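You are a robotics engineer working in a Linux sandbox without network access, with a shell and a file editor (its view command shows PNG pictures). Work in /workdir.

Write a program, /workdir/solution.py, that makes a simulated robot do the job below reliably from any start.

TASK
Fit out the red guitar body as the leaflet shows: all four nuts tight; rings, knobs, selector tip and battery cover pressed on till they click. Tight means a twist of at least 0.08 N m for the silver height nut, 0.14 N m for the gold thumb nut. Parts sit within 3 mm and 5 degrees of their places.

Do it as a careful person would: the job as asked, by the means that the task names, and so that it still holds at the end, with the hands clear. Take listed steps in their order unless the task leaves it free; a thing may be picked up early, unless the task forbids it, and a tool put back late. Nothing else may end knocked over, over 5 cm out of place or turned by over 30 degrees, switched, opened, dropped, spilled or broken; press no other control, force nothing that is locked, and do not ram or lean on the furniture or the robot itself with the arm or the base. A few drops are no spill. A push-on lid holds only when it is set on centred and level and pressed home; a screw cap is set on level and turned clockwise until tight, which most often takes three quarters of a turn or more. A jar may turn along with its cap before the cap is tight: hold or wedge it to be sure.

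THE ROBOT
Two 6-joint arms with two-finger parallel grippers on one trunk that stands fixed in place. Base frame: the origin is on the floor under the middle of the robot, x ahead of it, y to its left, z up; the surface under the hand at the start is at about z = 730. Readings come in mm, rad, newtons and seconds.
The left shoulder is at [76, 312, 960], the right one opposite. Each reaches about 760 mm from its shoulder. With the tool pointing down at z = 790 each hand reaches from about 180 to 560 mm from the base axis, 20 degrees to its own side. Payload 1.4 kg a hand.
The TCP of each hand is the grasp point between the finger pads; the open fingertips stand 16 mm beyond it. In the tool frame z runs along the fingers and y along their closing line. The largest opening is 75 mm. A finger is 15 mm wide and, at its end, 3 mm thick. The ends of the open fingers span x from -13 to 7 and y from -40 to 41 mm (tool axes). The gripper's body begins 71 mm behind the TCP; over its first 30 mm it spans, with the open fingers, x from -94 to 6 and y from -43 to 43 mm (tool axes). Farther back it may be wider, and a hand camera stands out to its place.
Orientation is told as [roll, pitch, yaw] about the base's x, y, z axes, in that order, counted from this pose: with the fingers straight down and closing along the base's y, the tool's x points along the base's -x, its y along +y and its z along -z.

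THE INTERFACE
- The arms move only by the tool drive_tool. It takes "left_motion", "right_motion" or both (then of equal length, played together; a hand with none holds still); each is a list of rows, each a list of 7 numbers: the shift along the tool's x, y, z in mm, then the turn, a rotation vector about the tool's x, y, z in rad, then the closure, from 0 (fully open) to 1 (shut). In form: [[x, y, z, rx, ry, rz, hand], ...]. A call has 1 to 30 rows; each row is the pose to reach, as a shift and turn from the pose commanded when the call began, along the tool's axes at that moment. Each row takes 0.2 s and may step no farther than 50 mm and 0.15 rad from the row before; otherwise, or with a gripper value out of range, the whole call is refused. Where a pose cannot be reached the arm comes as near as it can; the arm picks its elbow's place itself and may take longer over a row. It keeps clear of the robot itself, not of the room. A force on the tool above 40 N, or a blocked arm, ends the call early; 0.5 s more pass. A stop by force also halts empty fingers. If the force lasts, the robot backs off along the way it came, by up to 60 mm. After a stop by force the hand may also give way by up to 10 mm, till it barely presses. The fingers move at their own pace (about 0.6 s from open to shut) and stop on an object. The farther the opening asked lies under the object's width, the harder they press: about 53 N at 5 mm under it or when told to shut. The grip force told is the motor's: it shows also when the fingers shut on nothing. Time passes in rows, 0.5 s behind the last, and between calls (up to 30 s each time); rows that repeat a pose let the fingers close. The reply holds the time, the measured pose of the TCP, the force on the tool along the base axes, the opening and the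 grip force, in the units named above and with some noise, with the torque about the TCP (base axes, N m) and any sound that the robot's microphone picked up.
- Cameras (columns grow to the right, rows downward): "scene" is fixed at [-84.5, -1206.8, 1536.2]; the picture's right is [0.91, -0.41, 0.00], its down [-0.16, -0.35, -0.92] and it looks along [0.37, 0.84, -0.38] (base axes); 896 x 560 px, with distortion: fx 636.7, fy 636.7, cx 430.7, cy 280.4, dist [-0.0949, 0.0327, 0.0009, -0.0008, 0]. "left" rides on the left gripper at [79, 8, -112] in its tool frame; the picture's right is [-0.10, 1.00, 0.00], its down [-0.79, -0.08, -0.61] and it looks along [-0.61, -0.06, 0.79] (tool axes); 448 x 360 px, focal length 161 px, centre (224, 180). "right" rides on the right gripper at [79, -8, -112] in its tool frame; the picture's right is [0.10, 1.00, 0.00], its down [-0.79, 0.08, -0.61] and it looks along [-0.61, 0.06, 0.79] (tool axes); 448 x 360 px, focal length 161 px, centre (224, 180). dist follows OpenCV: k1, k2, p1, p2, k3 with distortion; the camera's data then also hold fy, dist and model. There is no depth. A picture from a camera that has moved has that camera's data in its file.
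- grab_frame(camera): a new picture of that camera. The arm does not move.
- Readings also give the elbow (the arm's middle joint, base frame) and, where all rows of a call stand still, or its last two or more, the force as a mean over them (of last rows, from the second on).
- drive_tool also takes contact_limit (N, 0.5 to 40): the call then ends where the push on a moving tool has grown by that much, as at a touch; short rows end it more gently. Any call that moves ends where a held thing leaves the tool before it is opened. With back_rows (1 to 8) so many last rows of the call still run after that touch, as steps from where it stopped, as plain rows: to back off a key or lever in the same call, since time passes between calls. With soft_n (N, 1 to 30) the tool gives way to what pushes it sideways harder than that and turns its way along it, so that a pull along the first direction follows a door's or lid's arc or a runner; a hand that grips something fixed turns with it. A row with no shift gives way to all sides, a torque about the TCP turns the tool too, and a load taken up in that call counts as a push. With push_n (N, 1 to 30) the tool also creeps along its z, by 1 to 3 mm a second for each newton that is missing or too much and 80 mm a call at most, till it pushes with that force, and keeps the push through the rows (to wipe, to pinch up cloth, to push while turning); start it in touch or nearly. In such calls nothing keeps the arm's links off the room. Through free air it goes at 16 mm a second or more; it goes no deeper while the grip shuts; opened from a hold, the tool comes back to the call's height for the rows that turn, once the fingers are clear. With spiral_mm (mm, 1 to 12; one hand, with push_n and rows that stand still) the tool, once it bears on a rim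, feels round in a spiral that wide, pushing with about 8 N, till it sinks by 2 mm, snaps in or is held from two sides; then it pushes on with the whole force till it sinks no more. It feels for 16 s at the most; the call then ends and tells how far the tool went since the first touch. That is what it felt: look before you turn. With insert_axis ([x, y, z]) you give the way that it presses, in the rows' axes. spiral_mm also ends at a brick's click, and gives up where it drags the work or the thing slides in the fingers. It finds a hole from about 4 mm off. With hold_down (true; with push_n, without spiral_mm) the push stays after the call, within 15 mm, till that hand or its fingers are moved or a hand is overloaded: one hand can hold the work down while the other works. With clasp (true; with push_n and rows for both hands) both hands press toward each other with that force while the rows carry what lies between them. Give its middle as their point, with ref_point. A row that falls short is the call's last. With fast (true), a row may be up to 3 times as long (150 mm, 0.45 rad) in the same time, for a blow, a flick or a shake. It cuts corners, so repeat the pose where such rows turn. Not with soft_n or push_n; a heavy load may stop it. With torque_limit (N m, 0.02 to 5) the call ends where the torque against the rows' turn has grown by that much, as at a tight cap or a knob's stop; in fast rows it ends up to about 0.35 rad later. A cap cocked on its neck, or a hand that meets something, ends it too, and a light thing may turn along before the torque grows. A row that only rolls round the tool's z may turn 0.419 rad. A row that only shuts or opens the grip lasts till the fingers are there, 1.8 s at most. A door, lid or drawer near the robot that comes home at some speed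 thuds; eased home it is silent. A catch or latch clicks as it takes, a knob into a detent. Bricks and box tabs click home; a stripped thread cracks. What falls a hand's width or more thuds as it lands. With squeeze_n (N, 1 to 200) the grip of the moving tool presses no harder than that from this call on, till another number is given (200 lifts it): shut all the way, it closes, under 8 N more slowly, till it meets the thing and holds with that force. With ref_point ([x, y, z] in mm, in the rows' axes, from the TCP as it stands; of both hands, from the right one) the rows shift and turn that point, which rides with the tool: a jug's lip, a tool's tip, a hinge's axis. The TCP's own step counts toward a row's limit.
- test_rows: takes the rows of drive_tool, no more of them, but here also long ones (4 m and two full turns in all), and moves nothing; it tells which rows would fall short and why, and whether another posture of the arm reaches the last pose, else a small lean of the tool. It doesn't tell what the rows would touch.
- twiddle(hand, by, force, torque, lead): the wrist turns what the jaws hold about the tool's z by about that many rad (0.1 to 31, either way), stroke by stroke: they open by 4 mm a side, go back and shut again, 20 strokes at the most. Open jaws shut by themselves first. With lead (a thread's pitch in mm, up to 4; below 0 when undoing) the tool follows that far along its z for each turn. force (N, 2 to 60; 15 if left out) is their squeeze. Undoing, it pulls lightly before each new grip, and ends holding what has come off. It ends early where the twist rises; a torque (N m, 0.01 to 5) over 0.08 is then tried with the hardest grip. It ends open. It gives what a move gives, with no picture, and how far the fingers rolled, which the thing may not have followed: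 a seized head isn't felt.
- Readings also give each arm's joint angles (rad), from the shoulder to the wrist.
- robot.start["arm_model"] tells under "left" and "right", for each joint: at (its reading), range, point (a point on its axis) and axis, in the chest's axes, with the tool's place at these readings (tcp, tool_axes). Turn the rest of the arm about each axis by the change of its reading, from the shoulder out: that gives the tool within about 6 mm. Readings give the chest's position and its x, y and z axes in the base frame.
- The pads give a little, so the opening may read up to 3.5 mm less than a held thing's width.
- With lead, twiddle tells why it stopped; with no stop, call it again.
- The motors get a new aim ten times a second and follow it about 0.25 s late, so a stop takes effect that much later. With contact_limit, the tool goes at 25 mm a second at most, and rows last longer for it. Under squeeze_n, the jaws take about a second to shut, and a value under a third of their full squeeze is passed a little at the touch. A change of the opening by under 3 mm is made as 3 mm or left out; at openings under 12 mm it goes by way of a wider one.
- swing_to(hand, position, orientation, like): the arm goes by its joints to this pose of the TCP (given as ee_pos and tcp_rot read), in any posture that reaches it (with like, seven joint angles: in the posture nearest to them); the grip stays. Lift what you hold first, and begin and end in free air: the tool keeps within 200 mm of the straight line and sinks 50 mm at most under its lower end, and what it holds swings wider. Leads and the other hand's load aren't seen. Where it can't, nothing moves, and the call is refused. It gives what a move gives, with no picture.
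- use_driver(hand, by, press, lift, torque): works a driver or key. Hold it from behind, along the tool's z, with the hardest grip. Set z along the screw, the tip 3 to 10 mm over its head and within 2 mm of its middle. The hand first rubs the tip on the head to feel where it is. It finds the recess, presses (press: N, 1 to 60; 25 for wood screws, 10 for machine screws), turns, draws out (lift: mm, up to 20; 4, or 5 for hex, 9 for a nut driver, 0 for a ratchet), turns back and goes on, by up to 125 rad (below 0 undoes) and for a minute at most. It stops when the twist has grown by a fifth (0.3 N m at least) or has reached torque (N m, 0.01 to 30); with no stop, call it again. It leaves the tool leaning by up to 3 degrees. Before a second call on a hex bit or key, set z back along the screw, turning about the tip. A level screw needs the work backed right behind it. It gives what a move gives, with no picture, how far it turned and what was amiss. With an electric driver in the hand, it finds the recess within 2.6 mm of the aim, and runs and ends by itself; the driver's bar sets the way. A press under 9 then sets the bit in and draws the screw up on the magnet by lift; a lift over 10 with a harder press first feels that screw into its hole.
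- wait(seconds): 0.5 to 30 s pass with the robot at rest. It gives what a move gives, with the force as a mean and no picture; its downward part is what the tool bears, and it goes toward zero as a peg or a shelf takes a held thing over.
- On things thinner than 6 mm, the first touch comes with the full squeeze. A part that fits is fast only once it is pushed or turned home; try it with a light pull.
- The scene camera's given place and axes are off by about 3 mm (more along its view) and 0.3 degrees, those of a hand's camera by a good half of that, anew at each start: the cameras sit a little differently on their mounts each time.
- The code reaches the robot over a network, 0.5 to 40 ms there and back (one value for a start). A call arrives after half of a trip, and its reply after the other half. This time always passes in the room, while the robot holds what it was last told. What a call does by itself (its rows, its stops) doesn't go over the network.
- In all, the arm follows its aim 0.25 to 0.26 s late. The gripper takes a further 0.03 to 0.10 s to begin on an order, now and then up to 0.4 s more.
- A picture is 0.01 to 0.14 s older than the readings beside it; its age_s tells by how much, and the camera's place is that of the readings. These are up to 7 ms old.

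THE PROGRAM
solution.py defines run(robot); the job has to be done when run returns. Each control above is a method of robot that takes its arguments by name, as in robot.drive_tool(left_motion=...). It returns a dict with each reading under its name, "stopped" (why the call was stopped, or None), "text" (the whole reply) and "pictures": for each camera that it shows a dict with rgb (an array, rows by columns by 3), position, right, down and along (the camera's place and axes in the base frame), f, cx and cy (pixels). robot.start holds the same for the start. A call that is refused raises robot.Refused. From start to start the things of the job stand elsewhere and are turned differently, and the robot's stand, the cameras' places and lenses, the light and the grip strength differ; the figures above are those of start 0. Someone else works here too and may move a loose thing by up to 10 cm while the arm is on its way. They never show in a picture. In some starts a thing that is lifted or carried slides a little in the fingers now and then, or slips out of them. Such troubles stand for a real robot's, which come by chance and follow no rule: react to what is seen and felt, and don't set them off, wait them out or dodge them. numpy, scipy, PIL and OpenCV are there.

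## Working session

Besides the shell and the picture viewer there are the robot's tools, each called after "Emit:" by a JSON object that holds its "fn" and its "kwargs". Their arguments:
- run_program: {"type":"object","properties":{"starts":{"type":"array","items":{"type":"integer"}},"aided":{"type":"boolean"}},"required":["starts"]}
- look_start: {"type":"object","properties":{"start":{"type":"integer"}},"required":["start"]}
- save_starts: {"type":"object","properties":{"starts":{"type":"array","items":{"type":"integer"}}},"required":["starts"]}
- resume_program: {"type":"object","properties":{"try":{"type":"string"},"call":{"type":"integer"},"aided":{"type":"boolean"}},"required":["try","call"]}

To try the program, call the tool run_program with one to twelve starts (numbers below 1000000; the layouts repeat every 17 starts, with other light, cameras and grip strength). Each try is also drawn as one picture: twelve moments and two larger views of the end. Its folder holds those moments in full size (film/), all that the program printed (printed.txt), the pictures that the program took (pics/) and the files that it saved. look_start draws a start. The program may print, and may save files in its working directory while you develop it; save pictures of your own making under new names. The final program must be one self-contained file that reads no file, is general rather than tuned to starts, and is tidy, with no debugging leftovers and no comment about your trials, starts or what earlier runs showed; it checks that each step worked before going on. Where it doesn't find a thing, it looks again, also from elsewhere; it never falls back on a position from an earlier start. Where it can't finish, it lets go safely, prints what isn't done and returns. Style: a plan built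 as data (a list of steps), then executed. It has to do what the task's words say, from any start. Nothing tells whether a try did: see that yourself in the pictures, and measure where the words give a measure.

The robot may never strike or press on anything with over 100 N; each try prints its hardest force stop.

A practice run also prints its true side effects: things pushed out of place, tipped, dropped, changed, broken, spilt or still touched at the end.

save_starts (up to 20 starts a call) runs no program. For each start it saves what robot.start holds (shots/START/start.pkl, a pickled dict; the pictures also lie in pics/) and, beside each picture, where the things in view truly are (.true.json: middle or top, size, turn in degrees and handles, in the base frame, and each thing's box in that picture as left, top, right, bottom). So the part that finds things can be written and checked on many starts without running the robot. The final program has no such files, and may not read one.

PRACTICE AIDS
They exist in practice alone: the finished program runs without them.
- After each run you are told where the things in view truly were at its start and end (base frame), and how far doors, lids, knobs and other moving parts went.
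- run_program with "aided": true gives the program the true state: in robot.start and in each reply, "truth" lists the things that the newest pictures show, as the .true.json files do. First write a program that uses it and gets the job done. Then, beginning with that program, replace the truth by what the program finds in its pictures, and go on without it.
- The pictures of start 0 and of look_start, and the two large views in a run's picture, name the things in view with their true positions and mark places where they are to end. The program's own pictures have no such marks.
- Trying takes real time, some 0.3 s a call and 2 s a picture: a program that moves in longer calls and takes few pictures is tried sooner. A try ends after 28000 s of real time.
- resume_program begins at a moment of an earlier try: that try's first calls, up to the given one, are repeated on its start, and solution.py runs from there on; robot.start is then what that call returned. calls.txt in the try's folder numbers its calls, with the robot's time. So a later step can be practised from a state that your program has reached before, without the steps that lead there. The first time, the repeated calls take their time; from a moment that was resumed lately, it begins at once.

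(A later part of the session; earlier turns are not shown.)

```bash
cd /workdir && sed -n 1,420p dev/70_act*
```

```text
# ---------------------------------------------------------------- handling the parts

HOVER = 42.0  # how far over a grasp the hand takes its last look
NUT_TURNS = 6  # from the first thread to the stop
FREE_TWIST = 0.17  # about the most (N m) that the joints' friction adds to the twist that is read
OFFSETS = np.stack(np.meshgrid(*[np.arange(-8, 8.1, 0.25)] * 2), -1)  # by which a load may miss its hole
SIDE_VIEWS = ((-30, 0, 230, 0.3, 0.9, 0), (-60, 0, 210, 0.1, 1.5, 0.3), (0, -30, 210, 0.6, 0.4, -0.3),
              (-40, 0, 200, 0, -0.5, 0.3), (-30, 0, 220, 0.4, -1.4, -0.1), (-60, -20, 190, 0.7, -0.3, 0.1))
SURVEY = ((0, -190), (220, -140), (430, -140), (430, 90), (240, 90), (60, 140))  # mirrored for the left hand
BEHIND = np.array([(-90, 150, -40), (30, 120, -33), (130, 135, -33)], float)  # where the body may hide a part


class Bench:
    """The two hands, what is known of the parts, and the skills to handle them."""

    def __init__(self, robot):
        self.hands = [Hand(robot, side) for side in ("left", "right")]
        self.parts, self.busy, self.chart, self.bare = [], None, None, Ground([])
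        self.body_marks = {name: (shape, np.eye(4)) for name, shape in {**POCKETS, "posts": POSTS}.items()}
        self.trying, self.failed = None, []  # tool poses
        self.doubts = []  # the kinds and places that a close look did not bear out
        self.set_down = []  # the poses in which plain parts were left on the board

    @property
    def clicks(self):
        return sum(hand.clicks for hand in self.hands)

    def ground(self, part):
        """Everything but this part, what else it may have been taken for, and mere glimpses on the body."""
        def counts(other):
            near = np.linalg.norm(other.place - part.place) < 0.6 * (other.kind.girth + part.kind.girth)
            only = other.kind is part.kind and part.kind.count == 1
            same = only or near and (other.kind is RING) == (part.kind is RING)
            return other.fitted or not (same or other.seen_at > 0 and other.place[2] > 0)

        return Ground([other for other in self.parts if other is not part and counts(other)], self.failed)

    def loosen(self, board, body):
        for hand in self.hands:
            hand.geometry.loosen(board, body)

    def use(self, hand):
        """Get the other hand out of the way."""
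        if self.busy not in (None, hand):
            self.busy.travel(PARKED, 0)
        self.busy = hand

    # Looking

    def screens(self):
        return FIXTURES + [(part.kind.shape, part.pose) for part in self.parts if part.fitted]

    def marks(self, body=np.eye(4)):
        return [(shape, body @ T) for shape, T in self.body_marks.values()]

    def look(self, hand):
        """A picture that puts the hand into the frame of the board."""
        view, geometry, screens = hand.look(), hand.geometry, self.screens()
        body = learn_from(hand, view, self.marks(), screens, on_body=True)
        learn_from(hand, view, BOARD_MARKS, screens)
        marks = BOARD_MARKS + ([] if body is None else self.marks(geometry.marks(True)))
        result = fit([view], marks, np.eye(4), geometry.doubt(hand.q, hand.lag), (3, 2), screens=screens)
        if result.score > 0.5 and result.amount > 20:
            hand.align(view, result.pose)
        return view

    def look_at_body(self, hand):
        """A picture that puts the hand into the frame of the body, which may just have been pushed."""
        self.loosen(0, 0.7)
        view, geometry, screens = hand.look(), hand.geometry, self.screens()
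        body, expected = learn_from(hand, view, self.marks(), screens, on_body=True), geometry.marks(True)
        cov = geometry.doubt(hand.q, hand.lag, on_body=True) + BODY_PLAY
        body = expected if body is None else fit([view], self.marks(), body, cov, (3, 2), expected, screens).pose
        hand.align(view, body)
        return view

    def watch(self, hand, keep=None):
        """Look, and bring the list of the loose parts, but for one to keep, in line with what is seen."""
        view = self.look(hand)
        self.chart.add(view, self.screens())
        earlier, self.parts = self.parts, [part for part in self.parts if part.fitted or part is keep]
        for kind in KINDS:
            taken = [part.place for part in self.parts if part.kind is kind]
            spare = min(2, sum(other is kind for other, _ in self.doubts))
            for spot in self.chart.spots(kind, taken, kind.count - len(taken) + spare):
                same = [part for part in earlier if part.kind is kind and part not in self.parts
                        and np.linalg.norm((part.place - spot)[:2]) < 14 + 0.3 * kind.radius]
                part = same[0] if same else Part(kind, resting(kind, np.eye(3), spot))
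                self.parts.append(part)
                self.follow(part, view, spot)
        return view

    def follow(self, part, view, spot):
        """Find the pose of a part that was charted at a spot anew, if it is seen from much nearer or has moved."""
        kind, distance = part.kind, np.linalg.norm(view.eye - spot)
        nearer, astray = distance < 0.75 * part.seen_at, np.linalg.norm((part.place - spot)[:2]) > 6 + 0.1 * kind.radius
        if distance < 330 and view.shows(spot[None] + 7 * Z, 12)[0]:
            likeness = Likeness(kind, [view], spot)
            if nearer or astray and likeness.of(part.pose) < 0.2:
                pose = locate(kind, [view], self.bare, spot, False)
                if nearer or likeness.of(pose) > 0.4:
                    say(f"    {kind.name} has moved from {part.place} to {pose[:3, 3]}") if not nearer else None
                    part.pose, part.seen_at = self.right_way(kind, pose), distance

    def face(self, hand, target, distance, *angles, close=False):
        """Turn a hand's camera on a spot; False if the arm can't. A close look may come low and see round the body."""
        target = np.array(target, float)
        goal = hand.reachable_gaze(target, distance, *angles, floor=target[2] + 45 if close else SAFE_Z)
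        if goal is not None:
            self.use(hand)
            hand.opening = FULL_OPENING
            hand.travel(hand.peek(goal, target + 3 * Z) if close else goal, 4)
        return goal is not None

    def watch_spot(self, hand, *how, **options):
        return self.watch(hand) if self.face(hand, *how, **options) else None

    def survey(self, hand, side_views, turn=0.0):
        """Look at the body and over the hand's half of the bench; a view that the arm does not get to is left out."""
        views = [((x, y, 0), *how) for x, y, *how in side_views]
        views += [((-hand.chain.mirror * x, y, BOARD_Z - BODY_Z), 240, 0.1, turn) for x, y in SURVEY]
        for view in views:
            with contextlib.suppress(Trouble):
                self.watch_spot(hand, *view)

    def start_up(self):
        """Let each arm learn where it truly is over the body, and find the parts."""
        for hand in sorted(self.hands, key=lambda hand: hand.q[0]):
            hand.travel(PARKED, 0)
        for hand in self.hands:
            self.use(hand)
            hand.relax()
            hand.geometry.fit_mount([hand.robot.start["pictures"][hand.side]], FULL_OPENING)
            find_body(hand, BOARD_MARKS + self.marks())
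            hand.ground, self.chart = self.bare, self.chart or Chart(self.bare, hand.geometry.body)
            self.survey(hand, SIDE_VIEWS)

    def nearest_hand(self, place):
        return min(self.hands, key=lambda hand: np.linalg.norm(place - hand.shoulder) - 60 * (hand is self.busy))

    def find(self, kind, near=None):
        """A loose part of this kind; if none is known, the bench is searched again from other sides."""
        def doubts(part):
            return sum(other is kind and np.linalg.norm(place - part.place) < 30 for other, place in self.doubts)

        def rank(part):
            return doubts(part) + (0 if near is None else min(np.linalg.norm(part.place - near) / 60, 1.5))

        for turn in (0.9, -0.9, 0.0, None):
            loose = [part for part in self.parts if part.kind is kind and not part.fitted and doubts(part) < 4]
            if loose:
                return min(loose, key=rank)
            if turn is not None:
                say(f"  searching for the {kind.name}")
                self.chart.weight *= 0.1
                self.doubts = []
                for hand in sorted(self.hands, key=lambda hand: hand is not self.busy):
                    self.survey(hand, [(-40, 0, 220, 0.1, turn)], turn)
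                for spot in BEHIND:
                    self.watch_spot(self.nearest_hand(spot), spot, 200, 0.0, turn, close=True)
        raise Trouble(f"no {kind.name} was found")

    def right_way(self, kind, pose):
        """A plain part is taken to lie as it was set down; else to be upright, or to have toppled off a step."""
        place, axis = pose[:3, 3], pose[:3, 2]
        top = axis[2] + 0.02 * (self.bare.height((place - 25 * axis)[:2]) - self.bare.height((place + 25 * axis)[:2]))
        top += sum(4 * T[:3, 2] @ axis for T in self.set_down if np.linalg.norm(T[:3, 3] - place) < 45)
        return pose @ OVER if kind.plain and top < 0 else pose

    def examine(self, part, views, ground):
        """A loose part's pose in these views, how well the best one shows it, and if one doubts or gainsays it."""
        kind = part.kind
        pose = self.right_way(kind, locate(kind, views, ground, part.place))
        likeness = np.array([Likeness(kind, [view], pose[:3, 3]).of(pose) for view in views])
        edges = np.array([fit([view], kind.shape, pose, spread(0.5, 0.01), (2,)).score for view in views])
        coloured = kind.gilt[0] <= max(gilding(kind, view, pose) for view in views) <= kind.gilt[1]
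        best = (likeness + 2 * np.maximum(edges - 0.6, 0)).max() * coloured
        doubted = (likeness < max(0.15, 0.3 * likeness.max())) & (edges < 0.5)
        note(tag="examine", kind=kind.name, spot=part.place.copy(), pose=pose, shown=best > 0.15 and not doubted.any(), views=[(view.n, view.pose, view.tool) for view in views], parts=[(other.kind.name, other.pose) for other in self.parts if other.fitted])
        say(f"  seen {likeness.round(2).tolist()} {edges.round(2).tolist()} {pose[:3, 3]} T{np.degrees(angle(pose[:3, 2], Z)):.0f} {against_truth(self.busy, Part(kind, pose))}")
        return pose, best, doubted.any(), (doubted & ((likeness < -0.3) | (edges < 0.3))).any()

    def confirm(self, part, views, ground):
        """Bring a loose part's pose up to date; False if it is not there. Views from before it moved are dropped."""
        pose, best, doubted, gainsaid = self.examine(part, views[-3:], ground)
        if len(views) > 1 and (doubted or best < 0.15):
            last = self.examine(part, views[-1:], ground)
            if last[1] > 0.3:
                pose, best, doubted, gainsaid = last
                del views[:-1]
        shown = best > 0.15 and not gainsaid
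        part.pose, part.seen_at = (pose, 0) if shown else (part.pose, 200)
        return shown

    # Taking and setting down

    def sight(self, step, goal, near, move_cost):
        """Look at a loose part from aside and from over it; gives the part and the move that takes it."""
        kind, hand, blocked = step.kind, None, 0
        for turn in (0.8, -0.8, 0.0) * 3:
            part = self.find(kind, near)
            if hand is None or np.linalg.norm(part.place - near) > 60:
                hand = self.nearest_hand(part.place)
            near, move = part.place, None
            views = [self.watch_spot(hand, near, 175, 0.0, turn, close=True)]
            if views[0] is None:
                self.chart.forget(kind, near, kind.radius + 20)
                self.parts.remove(part)
            for _ in range(4):
                ground, planned = self.ground(part), part.pose
                if part not in self.parts:
                    break
                if not self.confirm(part, views, ground):
                    self.doubts.append((kind, near))
                    break
                pose = kind.nearest(part.pose, planned)
                if move and apart(pose, planned, 25) < 2.5:
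                    move.tool = pose @ inv(planned) @ move.tool
                    return part, move
                earlier, move = move, plan_move(self.hands, ground, part, step, goal, hand, move_cost)
                if move is None:
                    blocked += 1
                    if blocked % 2 == 0:
                        near = self.slide(part)
                    break
                if move.hand is not hand:
                    hand = move.hand
                    break
                if earlier and apart(earlier.tool, move.tool) < 20:
                    return part, move
                hand.opening, self.trying = ground.opening(hand.geometry, move.tool, move.width), move.tool
                hand.travel(raised(move.tool, HOVER), 3)
                views.append(self.watch(hand, part))
        raise Trouble(f"no way was found to take the {kind.name}")

    def touch(self, hand, tool, look):
        """Set shut fingers on a thing."""
        self.use(hand)
        hand.opening, self.trying = 0.0, tool
        hand.travel(raised(tool, HOVER), 3)
        look(hand)
        hand.settle(raised(tool, 12), 1.5)
        hand.glide(tool)

    def slide(self, part):
        """Draw a part that can't be taken where it lies over the bench; gives where it should be then."""
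        plan = plan_slide(self.hands, self.ground(part), part)
        if plan is None:
            raise Trouble(f"there is no room to take the {part.kind.name}")
        shift, hand, tool = plan
        say(f"  slide by {shift} {hand.side} tilt {np.degrees(angle(tool[:3, 2], -Z)):.0f}")
        self.touch(hand, tool, self.look)
        for share in np.linspace(0, 1, int(np.linalg.norm(shift) / 40) + 2):
            hand.glide(frame(share * shift) @ tool, 4 * (0.5 * unit(share * shift) - Z), shake=())
            say(f"    miss {twist_to(frame(share * shift) @ tool, hand.pose)[:3]} {reading(hand)}")
        hand.rise(HOVER)
        self.chart.forget(part.kind, part.place, part.kind.radius + 25)
        part.pose, part.seen_at = frame(shift) @ part.pose, np.inf
        self.chart.expect(part)
        self.watch_spot(hand, part.place, 230)
        return part.place

    def pick(self, part, move):
        hand, self.trying = move.hand, move.tool
        hand.opening = self.ground(part).opening(hand.geometry, move.tool, move.width)
        miss = hand.come_down(move.tool, 20, 1.5)
        say(f"  {hand.side} tilt {np.degrees(angle(move.tool[:3, 2], -Z)):.0f} final {move.final} opening {hand.opening:.0f} miss {miss[:3]}")
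        if np.linalg.norm(miss) > 4:
            raise Trouble(f"the fingers did not get round the {part.kind.name}")
        hand.grip(0, squeeze_n=200)
        say(f"  width {hand.width} of {move.width}")
        if not -3.6 < hand.width - move.width < 2.5 or hand.width < 1:
            raise Trouble(f"the {part.kind.name} did not lie between the fingers as planned")
        hand.load, hand.hold = part, inv(move.tool) @ part.pose
        hand.hold[::2, 3] = (inv(hand.pose) @ part.pose)[::2, 3]
        hand.grasp = hand.hold
        self.set_down = [T for T in self.set_down if np.linalg.norm(T[:3, 3] - part.place) > 45]
        self.chart.forget(part.kind, part.place, part.kind.radius + 25)
        hand.rise(35)
        self.trying = None
        self.refit_load(hand, self.look(hand))

    def holds(self, hand):
        """Whether a hand has a load; one that has slipped out is struck off the list of the parts."""
        if hand.load and hand.width < 1:
            say("  lost the load")
            self.parts = [part for part in self.parts if part is not hand.load]
            hand.load = self.trying = None
        return hand.load is not None

    def refit_load(self, hand, view):
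        """Bring the hold up to date with a picture; gives how far the load has moved in the fingers."""
        part, start, R = hand.load, view.tool @ hand.hold, view.tool[:3, :3]
        if not self.holds(hand):
            raise Trouble(f"the {part.kind.name} slipped out of the fingers")
        sight = unit(start[:3, 3] - view.eye)
        cov = in_axes(R, spread([1.2, 0.5, 1.2], [0.01, 0.02, 0.015]))
        cov[:3, :3] -= 0.9 * np.outer(cov[:3, :3] @ sight, cov[:3, :3] @ sight) / (sight @ cov[:3, :3] @ sight)
        result = fit([view], part.kind.shape, start, cov, (4, 3, 2), view.tool @ hand.grasp)
        likeness, steps = Likeness(part.kind, [view], start[:3, 3]), RANDOM.normal(size=(300, 2))
        slid = evolve(likeness, Rotation.from_rotvec(steps[:, :1] * 0.15 * R[:, 1]).as_matrix() @ start[:3, :3],
                      start[:3, 3] + steps[:, 1:] * 4 * Z, [1.5 * Z], [0.06 * R[:, 1]], (1.2, 1.2, 0.5, 0.5, 0.5))
        other = fit([view], part.kind.shape, slid, cov, (2, 2))
        gain = likeness.of(other.pose) - likeness.of(result.pose)
        if gain > 0.15 and other.score > result.score + 0.08 and other.found > 1.2 * result.found:
            result, hand.grasp = other, inv(view.tool) @ other.pose
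        moved = apart(start, result.pose, part.kind.radius)
        note(tag="load", twist=twist_to(hand.hold, inv(view.tool) @ result.pose), score=result.score, pose=result.pose, view=view.pose, kind=part.kind.name)
        if result.score > 0.3:
            hand.hold = inv(view.tool) @ result.pose
        part.pose = view.tool @ hand.hold
        say(f"    load {result.score:.2f} found {result.found:.0f}/{other.found:.0f} value {likeness.of(result.pose):.2f} gain {gain:.2f} moved {moved:.1f} {against_truth(hand, part)}")
        return moved

    def put(self, hand, target, drop=4):
        """Set the load down on the bench, aslant if it has to be and will fall upright."""
        part = hand.load
        kind, ground = part.kind, self.ground(part)
        spot = np.r_[target[:2, 3], ground.height(target[:2, 3])]
        slants = np.linspace(-1, 1, 17) * kind.topple * (target[2, 2] > 0.9)
        turns = [target @ alike @ frame(R=rot(slant * hand.hold[1, :3])) for slant in slants for alike in kind.alike]
        tools = np.array([resting(kind, T[:3, :3], spot) for T in turns]) @ inv(hand.hold)
        cost, lift = pose_costs(hand, ground, tools, hand.width, drop, spare=0.02)
        cost += 5 * np.abs(slants).repeat(len(kind.alike))
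        if not np.isfinite(cost.min()):
            raise Trouble(f"the {kind.name} can't be set down in this hold")
        tool = raised(tools[cost.argmin()], lift[cost.argmin()])
        hand.travel(raised(tool, HOVER), 3)
        self.watch(hand, part)
        if self.ground(part).height(apply(tool @ hand.hold, kind.skin)[:, :2]).max() > spot[2] + 1:
            raise Trouble(f"the place to set the {kind.name} down was taken")
        self.trying = tool
        hand.settle(raised(tool, 14), 2.5)
        miss = hand.glide(tool)
        say(f"  put at {spot} tilt {np.degrees(angle(tool[:3, 2], -Z)):.0f} slant {np.degrees(slants[cost.argmin() // len(kind.alike)]):.0f} lift {lift[cost.argmin()]:.1f} miss {miss[:3]}")
        if miss[2] > 6:
            hand.rise(HOVER)
            raise Trouble(f"something was in the way of setting the {kind.name} down")
        part.pose, part.seen_at, self.trying = resting(kind, target[:3, :3], spot), np.inf, None
        self.let_go(hand)
        self.set_down += [part.pose] * kind.plain
        self.chart.expect(part)
        hand.rise(HOVER)
        self.watch(hand)
        return spot

    def let_go(self, hand):
        part, hand.load = hand.load, None
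        for opening in (hand.width + 5, self.ground(part).opening(hand.geometry, hand.pose, hand.width + 1)):
            hand.grip(opening)

    def fetch(self, step, goal):
        """Take a part in a hold in which it can be fitted, setting it down between holds if need be; gives the hand."""
        near = None
        for moves in range(7):
            part, move = self.sight(step, goal, near, MOVE_COST * (1 + moves))
            self.pick(part, move)
            if move.final:
                return move.hand
            near = self.put(move.hand, move.target)
        raise Trouble(f"no good hold of the {step.kind.name} was found")

    def recover(self):
        """After a trouble, rise clear, and set a part that is still held down on the bench."""
        hand = self.busy
        hand.relax()
        self.loosen(1.5, 1.5)
        if not self.holds(hand) and hand.opening == 0:
            hand.grip(hand.width + 2 * LEAST_ROOM, squeeze_n=200)
        if self.trying is not None:
            self.failed.append(self.trying)
        place, self.trying = hand.pose[:3, 3], None
        with contextlib.suppress(Trouble):
            hand.rise(max(-hand.headroom(hand.pose), 5))
        if not self.holds(hand):
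            self.watch_spot(hand, [*place[:2], BOARD_Z - BODY_Z], 230)
            return
        self.refit_load(hand, self.look(hand))
        kind = hand.load.kind
        targets = self.ground(hand.load).rests(kind, hand.geometry.body, kind.lies)
        targets = sorted(targets, key=lambda T: np.linalg.norm(T[:3, 3] - place) - 300 * T[2, 2])
        for drop, target in itertools.product((4, 15), targets):
            with contextlib.suppress(Trouble):
                if self.holds(hand):
                    self.put(hand, target, drop)

    # Fitting

    def refit_base(self, hand, view, part):
        cov = spread([1.0, 1.0, 0.3], [0.003, 0.003, 0.02]) + hand.geometry.doubt(hand.q, hand.lag, part.place)
        starts = [frame(shift * X) @ part.pose for shift in (0, -3, 3, -6, 6)]
        result = max((fit([view], part.kind.shape, start, cov, (3, 2, 2), screens=self.screens()) for start in starts),
                     key=lambda result: result.found * np.exp(-0.5 * (apart(result.pose, part.pose) / 25) ** 2))
        note(tag="fit", score=result.score, pose=result.pose, view=view.pose, kind=part.kind.name)
        say(f"    base {result.score:.2f} {result.pose[:3, 3]}")
        return result.pose if result.score > 0.4 else part.pose

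    def insert(self, hand, step, base):
        """Bring the load over its place and dab it on the rim, where the hole most likely is, till it sinks in."""
        part = hand.load
        tools = step.goal(base) @ part.kind.placings @ inv(hand.hold)
        cost, lift = pose_costs(hand, self.ground(part), tools, hand.width, step.drop + 1, 2 * GRAZE, spare=0.0)
        if not np.isfinite(cost.min()):
            raise Trouble(f"the {part.kind.name} can't be brought to its place in this hold")
        tool, lift = tools[cost.argmin()], lift[cost.argmin()]
        goal, self.trying = tool @ hand.hold, tool
        say(f"  fitting at tilt {np.degrees(angle(tool[:3, 2], -Z)):.0f} lift {lift:.1f}")

        def aim():
            view = self.look_at_body(hand)
            moved = self.refit_load(hand, view)
            shift = self.refit_base(hand, view, base) @ inv(base.pose) if base else np.eye(4)
            return frame(apply(shift, goal[:3, 3]), levelled(shift, 0)[:3, :3] @ goal[:3, :3]) @ inv(hand.hold), moved

        top, enough, jams, clicks = step.entry, min(0.6 * step.entry, 5.0), 0, self.clicks
        shallow = top < 6  # such a part is known to be in only by its click, or against the rim's height as it was felt
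        hand.travel(raised(tool, top + 24), 3)
        hand.settle(raised(aim()[0], top + 11), 2)
```

```bash
cd /workdir && sed -n 421,900p dev/70_act*
```

```text
        belief = fresh = hole_chances(unit(goal[:3, 3] - apply(tool, hand.geometry.mount[:3, 3])))
        for attempt in range(22):
            tool, moved = aim()
            belief = fresh if moved > 2.5 else belief
            feeling = shallow and not step.clicks and attempt == 0
            likeliest = OFFSETS.reshape(-1, 2)[cv2.GaussianBlur(belief, (0, 0), 3).argmax()]
            offset = 4.5 * unit(tool[:2, 1]) if feeling else likeliest
            landed, now = self.dab(hand, tool, offset, top)
            say(f"  dab {attempt} aim {offset} top {top:.1f} landed {landed} now {now}")
            entered = now[2] < top - enough and np.linalg.norm(now[:2]) < 9 and not feeling
            if entered and part.kind.plain:
                hand.wiggle()
                say(f"    then {hand.pose[2, 3] - tool[2, 3]:.1f}")
                if hand.pose[2, 3] - tool[2, 3] < min(top - step.entry - step.thread / 2, -1):
                    self.reject(hand, hand.hold)
            if step.clicks and self.clicks == clicks and (entered or shallow):
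                hand.press(step.clicks)
            if self.clicks > clicks:
                return
            jams += entered and not (shallow and step.clicks)
            if entered and not step.clicks and (self.sink(hand, tool, lift) or jams > 1):
                return
            belief = belief * (1 - 0.6 * np.exp(-(((OFFSETS - landed[:2]) ** 2).sum(-1) / 1.2 ** 2) ** 2))
            top = now[2] if feeling else max(top, min(now[2], top + 2))
            hand.glide(raised(hand.pose, tool[2, 3] + top + 9 - hand.pose[2, 3]), shake=())
            if jams > 4:
                break
        raise Trouble(f"the {part.kind.name} did not go in")

    def reject(self, hand, hold):
        """Give up a nut that has slid past its thread: it is held upside down."""
        hand.hold = hand.grasp = hold @ OVER
        hand.load.fitted, hand.load.turned, self.trying = False, 0.0, None
        raise Trouble(f"the {hand.load.kind.name} found no thread that way up")

    def dab(self, hand, tool, offset, top):
        """Come down on one spot and stir; gives where the tool landed and where it got to, from its goal."""
        hand.settle(hand.over(frame(tool[:3, 3] + [*offset, top], tool[:3, :3]), 8), 1.0)
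        clicks = self.clicks
        hand.dip(hand.pose[2, 3] - tool[2, 3] - top + 5)
        landed = now = twist_to(tool, hand.pose)[:3]
        for _ in range(4):
            if now[2] < top - 6 or self.clicks > clicks:
                break
            hand.wiggle()
            before, now = now, twist_to(tool, hand.pose)[:3]
            if before[2] - now[2] < 0.7:
                break
        return landed, now

    def sink(self, hand, tool, lift):
        """Lower a load that has entered its hole, as far as the fingers can follow; False if it sticks."""
        goal = frame([*hand.pose[:2, 3], tool[2, 3] + lift], tool[:3, :3])
        left = hand.glide(raised(goal, -1.5))[2] - 1.5 if hand.pose[2, 3] > goal[2, 3] + 2 else 0
        for force in (2, 4, 6, 8):
            say(f"  sink left {left:.1f} {reading(hand)}")
            if left < 1.5:
                return True
            hand.wiggle(force, 4)
            left = hand.pose[2, 3] - goal[2, 3]
        hand.relax()
        return left < 4

    def place(self, step):
        """Fetch a part, put it in its place, press it on till it clicks and stays on, and let go; gives the part."""
        base = next((part for part in self.parts if part.fitted and part.kind is step.on), None)
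        hand = self.fetch(step, step.goal(base))
        self.doubts = []
        part, clicks = hand.load, self.clicks
        try:
            self.insert(hand, step, base)
        except Trouble:
            if not step.clicks or self.clicks <= clicks:
                raise
        part.pose = step.goal(base) if step.kind.round else step.kind.nearest(step.goal(base), hand.pose @ hand.hold)
        part.seat, self.trying, tool = frame(step.seat), None, hand.pose
        for _ in range(3):
            part.fitted = True
            self.let_go(hand)
            hand.rise(HOVER)
            if not step.clicks or self.clicks > clicks:
                return part
            say("  popped off")
            hand.come_down(tool, 20, 1.5)
            hand.load, part.fitted = part, False
            hand.grip(0)
            hand.press(step.clicks)
        raise Trouble(f"the {part.kind.name} kept popping off")

    def inspect(self, part, home):
        """Where a part sits that should be at home, from one view or, in doubt, more; None if it is not there."""
        hand, kind, views, screens = self.busy, part.kind, [], self.screens()
        tight, wide = spread([1, 1, 0.5], [0.005, 0.005, 0.02]), spread([1, 1, 4], [0.05, 0.05, 0.02])
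        for turn in (None, 1.2, -1.2):
            if turn is None or self.face(hand, home[:3, 3], 150, 0.2, turn):
                views.append(self.look_at_body(hand))
                seated = fit(views, kind.shape, home, tight, (3, 2, 2), home, screens)
                others = [fit(views, kind.shape, raised(home, z), wide, (3, 2, 2), home, screens) for z in (3, 7, 12)]
                other = max(others, key=lambda result: result.found)
                best = other if other.score > seated.score + 0.1 and other.found > 1.15 * seated.found else seated
                note(tag="fit", score=best.score, pose=best.pose, view=views[-1].pose, kind=kind.name)
                say(f"  inspect {seated.score:.2f}/{other.score:.2f} found {seated.found:.0f}/{other.found:.0f} like {Likeness(kind, views, home[:3, 3]).of(best.pose):.2f} off {twist_to(home, best.pose) * [1, 1, 1, 57, 57, 57]} {truth_only(hand, part)}")
                if best.score > 0.4 and sits(kind, best.pose, home):
                    break
        return best.pose if best.score > 0.4 or Likeness(kind, views, home[:3, 3]).of(best.pose) > 0 else None

    def poke(self, part, side):
        """Press on a part's top, toward this side, with shut fingers."""
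        point = top_of(part, side)
        _, hand, tool = plan_touch(self.hands, self.ground(part), point)
        if hand is not None:
            say(f"  poke at {point} {hand.side} tilt {np.degrees(angle(tool[:3, 2], -Z)):.0f}")
            self.touch(hand, tool, self.look_at_body)
            hand.wiggle(5, 2)
            say(f"    felt {hand.pose[2, 3] - tool[2, 3]:.1f}")
            hand.rise(HOVER)
            hand.grip(40)

    def make_sure(self, part, step):
        """See that a part that has not clicked sits in its place; if not, help it down, or give it up as loose."""
        home = part.pose
        for side in (0 * X, X, -X, None):
            pose = home if step.clicks or part.turned else self.inspect(part, home)
            if pose is not None and sits(part.kind, pose, home):
                if step.covers:
                    part.pose = levelled(pose, home[2, 3])
                    self.body_marks[step.covers] = (part.kind.shape, part.pose)
                return
            if pose is None or side is None:
                break
            uphill = unit(-pose[:3, 2] * [1, 1, 0] + 0.05 * side) * (pose[2, 2] < 0.997 or side.any())
            part.pose = pose
            try:
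                self.poke(part, 0.6 * part.kind.radius * uphill)
            finally:
                part.pose = home
        self.parts.remove(part)
        raise Trouble(f"the {part.kind.name} did not come to sit in its place")

    def tighten(self, nut, step):
        """Screw a nut down, stroke by stroke, till it resists with more than its twist in two grips running."""
        plan = plan_stroke(self.hands, self.ground(nut), nut)
        if plan is None:
            raise Trouble(f"no way was found to turn the {nut.kind.name}")
        hand, tool, arc = plan
        centre, width, whole = nut.seat[:3, 3], nut.kind.pinches[0].width, 2 * np.pi * NUT_TURNS
        self.use(hand)
        hand.opening, self.trying = width + 2 * NUT_ROOM, tool
        hand.travel(raised(tool, HOVER), 3)
        say(f"  strokes {hand.side} tilt {np.degrees(angle(tool[:3, 2], -Z)):.0f} turn {np.degrees(arc):.0f}")
        nut.turned, firm_grips = min(nut.turned, whole), 0
        for stroke in range(int(1.3 * whole / arc) + 4):
            if stroke % 3 == 0 or nut.turned > whole - 0.5:
                self.look_at_body(hand)
            high = step.thread * max(0, 1 - (nut.turned + arc / 2) / whole)
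            start, nut.pose = raised(tool, high), raised(nut.seat, high)
            miss = hand.come_down(start, 13, 1.8)
            if np.linalg.norm(miss) > 5:
                raise Trouble(f"the fingers did not get round the {nut.kind.name}")
            hand.grip(0, squeeze_n=200)
            say(f"    miss {miss} w {hand.width} {truth_only(hand, nut)}")
            if abs(hand.width - width + 1.3) > 2.6:
                raise Trouble(f"the {nut.kind.name} was not between the fingers")
            made, firm = self.stroke(hand, nut, start, arc, step.twist, firm_grips)
            firm_grips = firm_grips + 1 if firm else 0
            hand.grip(width + 2 * NUT_ROOM)
            end = about(centre, -made) @ raised(start, 18)
            hand.glide(end, shake=(), step=8)
            if firm_grips >= (2 if nut.turned > 0.97 * whole else 4):
                hand.rise(HOVER - 18)
                self.loosen(1.0, 2.0)
                nut.pose, self.trying = nut.seat, None
                pose = None if nut.turned > 0.97 * whole else self.inspect(nut, nut.seat)
                if pose is None or pose[2, 3] < centre[2] + 2.5:
                    return
                raise Trouble(f"the {nut.kind.name} stuck before it was down")
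            hand.circle(end, centre, made)
        self.tug(hand, nut, tool)
        raise Trouble(f"the {nut.kind.name} did not come tight")

    def tug(self, hand, nut, tool):
        """Pull lightly on a nut that turns freely, and reject it if it comes up."""
        hand.come_down(tool, 13, 1.8)
        opening = hand.opening
        hand.grip(0)
        hold, low = inv(hand.pose) @ nut.seat, hand.pose[2, 3]
        hand.rise(12)
        say(f"  tug {hand.pose[2, 3] - low:.1f} w {hand.width}")
        if hand.pose[2, 3] > low + 7 and hand.width > nut.kind.girth:
            hand.load = nut
            self.reject(hand, hold)
        hand.relax()
        hand.grip(opening)

    def stroke(self, hand, nut, start, arc, twist, wary):
        """Turn a gripped nut, in small steps near its stop; gives how far, and whether it resisted with the twist."""
        centre, width, made = nut.seat[:3, 3], hand.width, 0.0
        limit = np.percentile(nut.twists + 5 * [FREE_TWIST], 85) + twist + 0.06
        while made < arc - 0.1 and abs(hand.width - width) < 2:
            free = 2 * np.pi * NUT_TURNS - 1.0 - nut.turned
            slipping = abs(hand.width - width) > 0.6
            piece = min(0.2 if wary or slipping else np.clip(free, 0.2, 1.4), arc - made)
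            felt = hand.circle(about(centre, -made) @ start, centre, -piece, 2.0)
            made, nut.turned = made + piece, nut.turned + piece
            say(f"    turned {nut.turned / 2 / np.pi:.2f} twist {felt:.2f} of {limit:.2f} w {hand.width} off {twist_to(about(centre, -made) @ start, hand.pose) * [1, 1, 1, 57, 57, 57]}")
            if felt > limit:
                return made, True
            if free > 1.4:
                nut.twists.append(felt)
        return made, False


def hole_chances(sight):
    """How likely each offset is to meet a hole; pictures are least sure along their line of sight."""
    def bell(across, along):
        cov = across ** 2 * np.eye(2) + along ** 2 * np.outer(sight[:2], sight[:2])
        return np.exp(-0.5 * (OFFSETS @ np.linalg.inv(cov) * OFFSETS).sum(-1))

    return bell(1.1, 1.2) + 0.06 * bell(2.5, 2.5) + 0.25 * bell(0.9, 5.5)


def sits(kind, pose, home):
    miss = twist_to(home, pose)
    return np.linalg.norm(miss[:3] * [0.7, 0.7, 1]) < 2.8 and np.linalg.norm(miss[3:]) < max(0.07, 2.2 / kind.radius)
```

```bash
cd /workdir && cat dev/55_plan.py
```

```text
# ---------------------------------------------------------------- planning grasps

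PEGS = [(-180, 9), (-145, -121), (3, -98), (89, -115), (171, 102), (35, 100), (-122, 131)]
STANDS = [(247, -45, 16, 0), (322, -50, 8, 0)]  # x, y, radius, top
STOPS = [(330, 0), (350, 120), (350, -120), (400, 230), (400, -230), (430, 340), (430, -340)]  # in the base frame
NEAREST = 295.0  # nothing is set down nearer to the robot than this
EASY_REACH = 560.0  # so far from a shoulder, a part can be taken however it is turned
MOVE_COST = 5.0
HOPELESS = 18.0  # a grasp that costs more is not tried
LEAST_ROOM = 4.5  # how far each finger has to stand off a part before it closes
GRAZE = 1.5  # how far a grasp may eat into the margins if there is no better one
NUT_ROOM = 6.0  # how far each finger stands off a nut between strokes


class Ground:
    """The height of whatever the hand must keep off, as a map, and the tool poses that have failed."""

    CELL, CORNER, SIZE = 1.5, np.array([-690.0, -480.0]), (920, 560)

    def __init__(self, parts, failed=()):
        self.failed = failed
        self.map = np.full(self.SIZE[::-1], TABLE_Z - BODY_Z, np.float32)
        self.add(BOARD, BOARD_Z - BODY_Z)
        self.add(OUTLINE, 0)
        for body in (body for hollow in HOLLOWS for body in hollow.solids):
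            self.add(body.corners[:, :2], body.corners[:, 2].min(), np.minimum)
        self.add_parts(part for part in parts if part.fitted)
        self.bearing = cv2.erode(self.map, np.ones((3, 3), np.uint8))
        self.add_parts(part for part in parts if not part.fitted)
        for a, b in zip(OUTLINE, np.roll(OUTLINE, -1, 0)):
            self.add(np.vstack([circle(2.5, *a, 8), circle(2.5, *b, 8)]), 0)
        for body in POSTS.solids:
            self.add(body.corners[:, :2], body.corners[:, 2].max())
        for x, y, r, top in [(x, y, 7.5, -13) for x, y in PEGS] + STANDS:
            self.add(circle(r, x, y), top)
        for y in range(LEAFLET_Y - 10, 300, 5):
            self.add(rectangle(2 * LEAFLET_X, 200, 0, y + 100), (y - LEAFLET_Y) * LEAFLET_SLOPE)
        self.maps = np.array([cv2.dilate(self.map, cv2.getStructuringElement(cv2.MORPH_ELLIPSE, (n, n))) + margin
                              for n, margin in ((5, 1.5), (3, 0.8), (13, 4.0), (7, 0.8))])

    def cells(self, xy):
        return np.clip(((xy - self.CORNER) / self.CELL).round(), 0, np.subtract(self.SIZE, 1)).astype(np.int32)

    def add(self, points, top, merge=np.maximum):
        cells = cv2.convexHull(self.cells(points))[:, 0]
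        (i, j), (k, m) = cells.min(0), cells.max(0) + 1
        window = self.map[j:m, i:k]
        inside = cv2.fillPoly(np.zeros(window.shape, np.uint8), [cells - [i, j]], 1) > 0
        window[inside] = merge(window[inside], top)

    def add_parts(self, parts):
        for part in parts:
            for body in part.kind.shape.solids:
                points = apply(part.pose, body.corners)
                self.add(points[:, :2], points[:, 2].max())

    def height(self, xy):
        cells = self.cells(xy)
        return self.map[cells[..., 1], cells[..., 0]]

    def floor(self, xy):
        """The height that surely bears a thing at these places."""
        cells = self.cells(xy)
        return self.bearing[cells[..., 1], cells[..., 0]]

    def clearance(self, geometry, poses, width):
        """How far each pose of a hand that is open so wide stays above everything, with scant and ample margins."""
        points = hand_at(width, geometry.mount[1, 3]) @ poses[:, :3, :3].transpose(0, 2, 1) + poses[:, None, :3, 3]
        i, j = self.cells(points[..., :2]).transpose(2, 0, 1)
        return np.array([(points[..., 2] - self.maps[HAND_TIP + ample, j, i]).min(1) for ample in (0, 2)])

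    def opening(self, geometry, tool, width):
        """The widest useful opening round a part for which there is room."""
        widths = np.minimum(width + 2 * np.linspace(LEAST_ROOM, 9, 4), FULL_OPENING)
        above = np.minimum(self.clearance(geometry, np.array([tool] * len(widths)), widths)[0], 0)
        return widths[np.minimum.accumulate(above) >= max(above[0] - 0.3, -3 * GRAZE)].max(initial=widths[0])

    def ways(self, points, shoulders):
        """For each cell, how far a thing with these points about its middle has to be slid to get to a shoulder."""
        n = int(np.abs(points[:, :2]).max() / self.CELL) + 1
        outline = cv2.convexHull((points[:, :2] / self.CELL + n).round().astype(np.int32))
        stencil = cv2.fillPoly(np.zeros((2 * n + 1,) * 2, np.uint8), [outline], 1)
        free = cv2.dilate(self.map, cv2.erode(stencil, None)) < points[:, 2].min() + 2
        xy = np.stack(np.meshgrid(*map(np.arange, self.SIZE)), -1) * self.CELL + self.CORNER
        way = np.minimum(np.min([np.linalg.norm(xy - shoulder[:2], axis=2) for shoulder in shoulders], 0), EASY_REACH)
        reached = way < EASY_REACH
        for _ in range(600):
            way += self.CELL * ~reached
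            reached |= cv2.dilate((reached & free).view(np.uint8), None) > 0
        return way

    def rests(self, kind, body, ups):
        """Poses with one of these axes up in which a part could stand on the board, in the clear and in reach."""
        room = cv2.distanceTransform((self.map == BOARD_Z - BODY_Z).astype(np.uint8), cv2.DIST_L2, 3) * self.CELL
        grid = np.stack(np.meshgrid(*[np.arange(0, n, 4) for n in self.SIZE]), -1)
        xy = grid.reshape(-1, 2) * self.CELL + self.CORNER
        ahead = apply(body, at_height(xy, 0))[:, :2]
        worth = np.where(ahead[:, 0] > NEAREST, 4 * np.minimum(room[::4, ::4].ravel(), kind.radius + 30), -np.inf)
        for i in {(worth - np.linalg.norm(ahead - anchor, axis=1)).argmax() for anchor in STOPS}:
            for up in ups:
                for yaw in np.arange(0, 2 / kind.turns, 1 / 8) * np.pi if up[2] else np.arange(8) * np.pi / 4:
                    pose = resting(kind, rot(yaw * Z) @ turn_onto(up, Z), np.r_[xy[i], BOARD_Z - BODY_Z])
                    cells = self.cells(apply(pose, kind.shape.edges[:, :3])[:, :2])
                    if room[cells[:, 1], cells[:, 0]].min() > 6:
                        yield pose


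def pose_costs(hand, ground, poses, width, drop=0.0, graze=GRAZE, spare=0.06, room=LEAST_ROOM, cant_limit=0.6):
    """What speaks against each tool pose (inf if it can't be taken), and how much higher it has to stay."""
    shape, T = poses.shape[:-2], poses.reshape(-1, 4, 4)
    width = np.broadcast_to(width, shape).ravel()
    cost, lift = np.full(len(T), np.inf), np.zeros(len(T))
    cant, tilt = np.abs(T[:, 2, 1]), np.arccos(np.clip(-T[:, 2, 2], -1, 1))
    i = np.flatnonzero((cant < cant_limit) & (tilt < 1.25))
    q = np.array([hand.geometry.rough_joints(frame(z * Z) @ T[i]) for z in (0, 30)])
    slack = hand.chain.room(q).min(0)
    i, elbow, slack = i[slack > spare], q[0, slack > spare, 2], slack[slack > spare]
    openings = (width[i], np.minimum(width[i] + 2 * room, FULL_OPENING))
    scant, ample = np.min([ground.clearance(hand.geometry, T[i], w) for w in openings], 0)
    lift[i] = np.clip(-scant, 0, drop)
    short = np.maximum(-scant - drop, 0)
    total = 0.06 / np.minimum(slack, 0.3) + 1.5 * tilt[i] ** 2 + 6 * cant[i] ** 2 + 0.3 * lift[i] + 1.5 * short
    total += 5 * np.maximum(short - GRAZE, 0)
    total += 0.3 / (elbow - 0.3) ** 2  # a straight arm is hard to steer finely
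    total += 0.3 / (1 + np.maximum(scant, 0)) + 0.4 * np.clip(-ample - lift[i], 0, 4)
    for F in ground.failed:
        turned = (1 - np.abs(T[i, :3, 1] @ F[:3, 1])) / 0.1 + (1 - T[i, :3, 2] @ F[:3, 2]) / 0.03
        total += 4 * np.exp(-((T[i, :3, 3] - F[:3, 3]) ** 2).sum(1) / 20 ** 2 - turned)
    cost[i] = np.where(short <= graze, total, np.inf)
    return cost.reshape(shape), lift.reshape(shape)


def squared(kind, pose):
    """The same pose, but a round part is spun so that its y lies level."""
    if not kind.round or abs(pose[2, 2]) > 0.9999:
        return pose
    y = unit(cross(Z, pose[:3, 2]))
    return frame(pose[:3, 3], np.c_[cross(y, pose[:3, 2]), y, pose[:3, 2]])


def grasp_costs(hands, ground, kind, pose, **limits):
    """The cost of each hand's each grasp of a part at this pose, and the tool's pose for it."""
    g = kind.grasps
    T = (squared(kind, pose) @ kind.alike)[:, None] @ g.poses
    cost = np.array([pose_costs(hand, ground, T, g.width, **limits)[0] for hand in hands])
    return cost.min(1), T[cost.argmin(1), np.arange(len(g.cost))]


@dataclass
class Move:
    """One pick and place: the hand, the tool's pose at the part, the width of the hold, and where the part goes."""
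    hand: "Hand"
    tool: np.ndarray
    width: float
    target: np.ndarray
    final: bool


def plan_move(hands, ground, part, step, goal, taker=None, move_cost=MOVE_COST):
    """The first move of the cheapest way to bring a part to its goal, with stops on the board if need be."""
    kind, g = part.kind, part.kind.grasps
    take, tools = grasp_costs(hands, ground, kind, part.pose, graze=2 * GRAZE)
    take = np.where(take < HOPELESS, take + g.cost, np.inf) + [[0 if taker in (None, hand) else 2] for hand in hands]
    leaning = np.arccos(np.clip(np.abs(g.poses[:, 2, 2]) if kind.two_sided else -g.poses[:, 2, 2], -1, 1))
    there = np.minimum(grasp_costs(hands, ground, kind, goal, drop=step.drop, graze=0.2)[0],
                       grasp_costs(hands, ground, kind, goal, drop=step.drop, graze=2 * GRAZE, spare=0.02)[0] + 8)
    onward = np.where(g.final, 1.5 * there + g.cost + (18 if step.clicks else 9) * leaning ** 2, np.inf)
    if not np.isfinite(onward.min()):
        raise Trouble(f"the place of the {kind.name} is out of reach")
    ways = [(take + onward + (0 if part.upright else np.inf), None)]
    stops = []
    if np.isfinite(take.min()) and ways[0][0].min() > move_cost + 3:
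        for pose in ground.rests(kind, hands[0].geometry.body, kind.rests):
            cost = grasp_costs(hands, ground, kind, pose)[0]
            aslant = np.min([cost[:, like] + 0.4 * abs(slant) for slant, like in kind.toppled.items()], 0)
            stops.append((pose, cost + g.cost, aslant if pose[2, 2] > 0.9 else cost + 3))
        between = np.full_like(onward, np.inf)
        for _ in range(4 if stops else 0):
            totals = np.array([put + (again + (np.minimum(onward, between) if pose[2, 2] > 0.9 else between)).min()
                               for pose, again, put in stops]) + move_cost
            between = totals.min(0)
            ways.append((take + between, totals.argmin(0)))
    cost, which = min(ways, key=lambda way: way[0].min())
    say(f"    plan {cost.min():.1f} take {take.min():.1f} onward {onward.min():.1f} stops {len(stops)}")
    if not np.isfinite(cost.min()):
        return None
    h, j = np.unravel_index(cost.argmin(), cost.shape)
    return Move(hands[h], tools[h, j], g.width[j], goal if which is None else stops[which[h, j]][0], which is None)


def plan_stroke(hands, ground, nut):
    """The hand, the tool's first pose and the angle of the best stroke that turns a nut clockwise."""
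    g, best = nut.kind.grasps, (np.inf, None)
    tools = (nut.seat @ nut.kind.alike[:ROUND])[::-1, None] @ g.poses
    for hand in hands:
        worst = cost = pose_costs(hand, ground, tools, g.width, graze=0.2, spare=0.08, room=NUT_ROOM)[0]
        for steps in range(1, ROUND // 2 + 1):
            worst = np.maximum(worst, np.roll(cost, -steps, 0))
            total = worst + 1.5 * g.cost + 12 / steps
            if total.min() < best[0]:
                tool = tools[np.unravel_index(total.argmin(), total.shape)]
                best = (total.min(), (hand, tool, 2 * np.pi * steps / ROUND))
    return best[1]


def top_of(part, side=np.zeros(3)):
    """A point on a part's top face, as near to its middle (shifted to this side) as may be."""
    points, normals = apply(part.pose, part.kind.skin), unit(part.kind.facing) @ part.pose[2, :3]
    points = points[normals > normals.max() - 0.1]
    points = points[part.kind.shape.gap(apply(inv(part.pose), points + 6 * Z)) > 3]
    far = np.linalg.norm((points - part.place - side)[:, :2], axis=1)
    first = points[(far - 0.5 * points[:, 2]).argmin()]
    return points[np.linalg.norm(points - first, axis=1) < 6].mean(0)


def plan_touch(hands, ground, point, shift=np.zeros(3)):
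    """The cost, the hand and the tool's pose with which shut fingers best touch a point and follow it by a shift."""
    best, tips = (np.inf, None, None), np.array([[-7.5, 0, 16], [0, 0, 16], [7, 0, 16]])
    way = np.array([frame(shift * share + Z) for share in np.linspace(0, 1, 5 if shift.any() else 1)])

    def costs(hand, tools, graze):
        cost, _ = pose_costs(hand, ground, way[:, None] @ tools, 0.0, graze=graze, spare=0.01, room=0, cant_limit=0.9)
        return cost.max(0)

    for hand in hands:
        tools = frame(R=DOWN)[None]
        for size, n in ((2.0, 3000), (0.25, 400), (0.1, 300), (0.04, 200)):
            tools = tools[np.arange(n) % len(tools)]
            turns = RANDOM.normal(size=(n, 3)) * size * (np.arange(n) >= 10)[:, None]
            R = Rotation.from_rotvec(turns).as_matrix() @ tools[:, :3, :3]
            tip = tips[(R[:, 2] @ tips.T + [0.5, 0, 0.5]).argmin(1)]
            tools[:, :3, :3], tools[:, :3, 3] = R, point - (R @ tip[..., None])[..., 0]
            tools = tools[np.argsort(costs(hand, tools, 40))[:10]]
        cost = costs(hand, tools, 2 * GRAZE)
        best = min(best, (cost.min(), hand, tools[cost.argmin()]), key=lambda entry: entry[0])
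    return best


def plan_slide(hands, ground, part):
    """The shift, the hand and the tool's pose with which to slide a part that can't be taken where it lies; or None."""
    skin, heights = apply(part.pose, part.kind.skin), cv2.erode(ground.map, np.ones((3, 3), np.uint8))
    way_left = ground.ways(skin - part.place * [1, 1, 0], [hand.shoulder for hand in hands])
    options, best = [], (np.inf, None)

    def sunk(points):
        return heights[tuple(ground.cells(points[..., :2]).T[::-1])].T - points[..., 2]

    for length, heading in itertools.product((6, 11, 20, 40, 70, 150), np.arange(12) * np.pi / 6):
        shift = length * rot(heading * Z) @ X
        swept, end = skin + np.linspace(0, 1, 12)[1:, None, None] * shift, part.place + shift
        brink = min((end[:2] - TABLE.min(0)).min(), (TABLE.max(0) - end[:2]).min())
        if brink > 12 and (sunk(swept) <= np.maximum(sunk(skin), 2)).all():
            take = (grasp_costs(hands, ground, part.kind, frame(shift) @ part.pose)[0] + part.kind.grasps.cost).min()
            slide_on = 10 + way_left[tuple(ground.cells(end[:2])[::-1])] / 15
            options.append((min(take, slide_on) + length / 60 + 40 / brink, shift))
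    for cost, shift in sorted(options, key=lambda option: option[0]):
        for side in (0 * X, part.kind.radius * unit(shift)):
            if cost < best[0]:
                effort, hand, tool = plan_touch(hands, ground, top_of(part, side), shift)
                best = min(best, (cost + effort + 2 * side.any(), (shift, hand, tool)), key=lambda entry: entry[0])
    return best[1]
```

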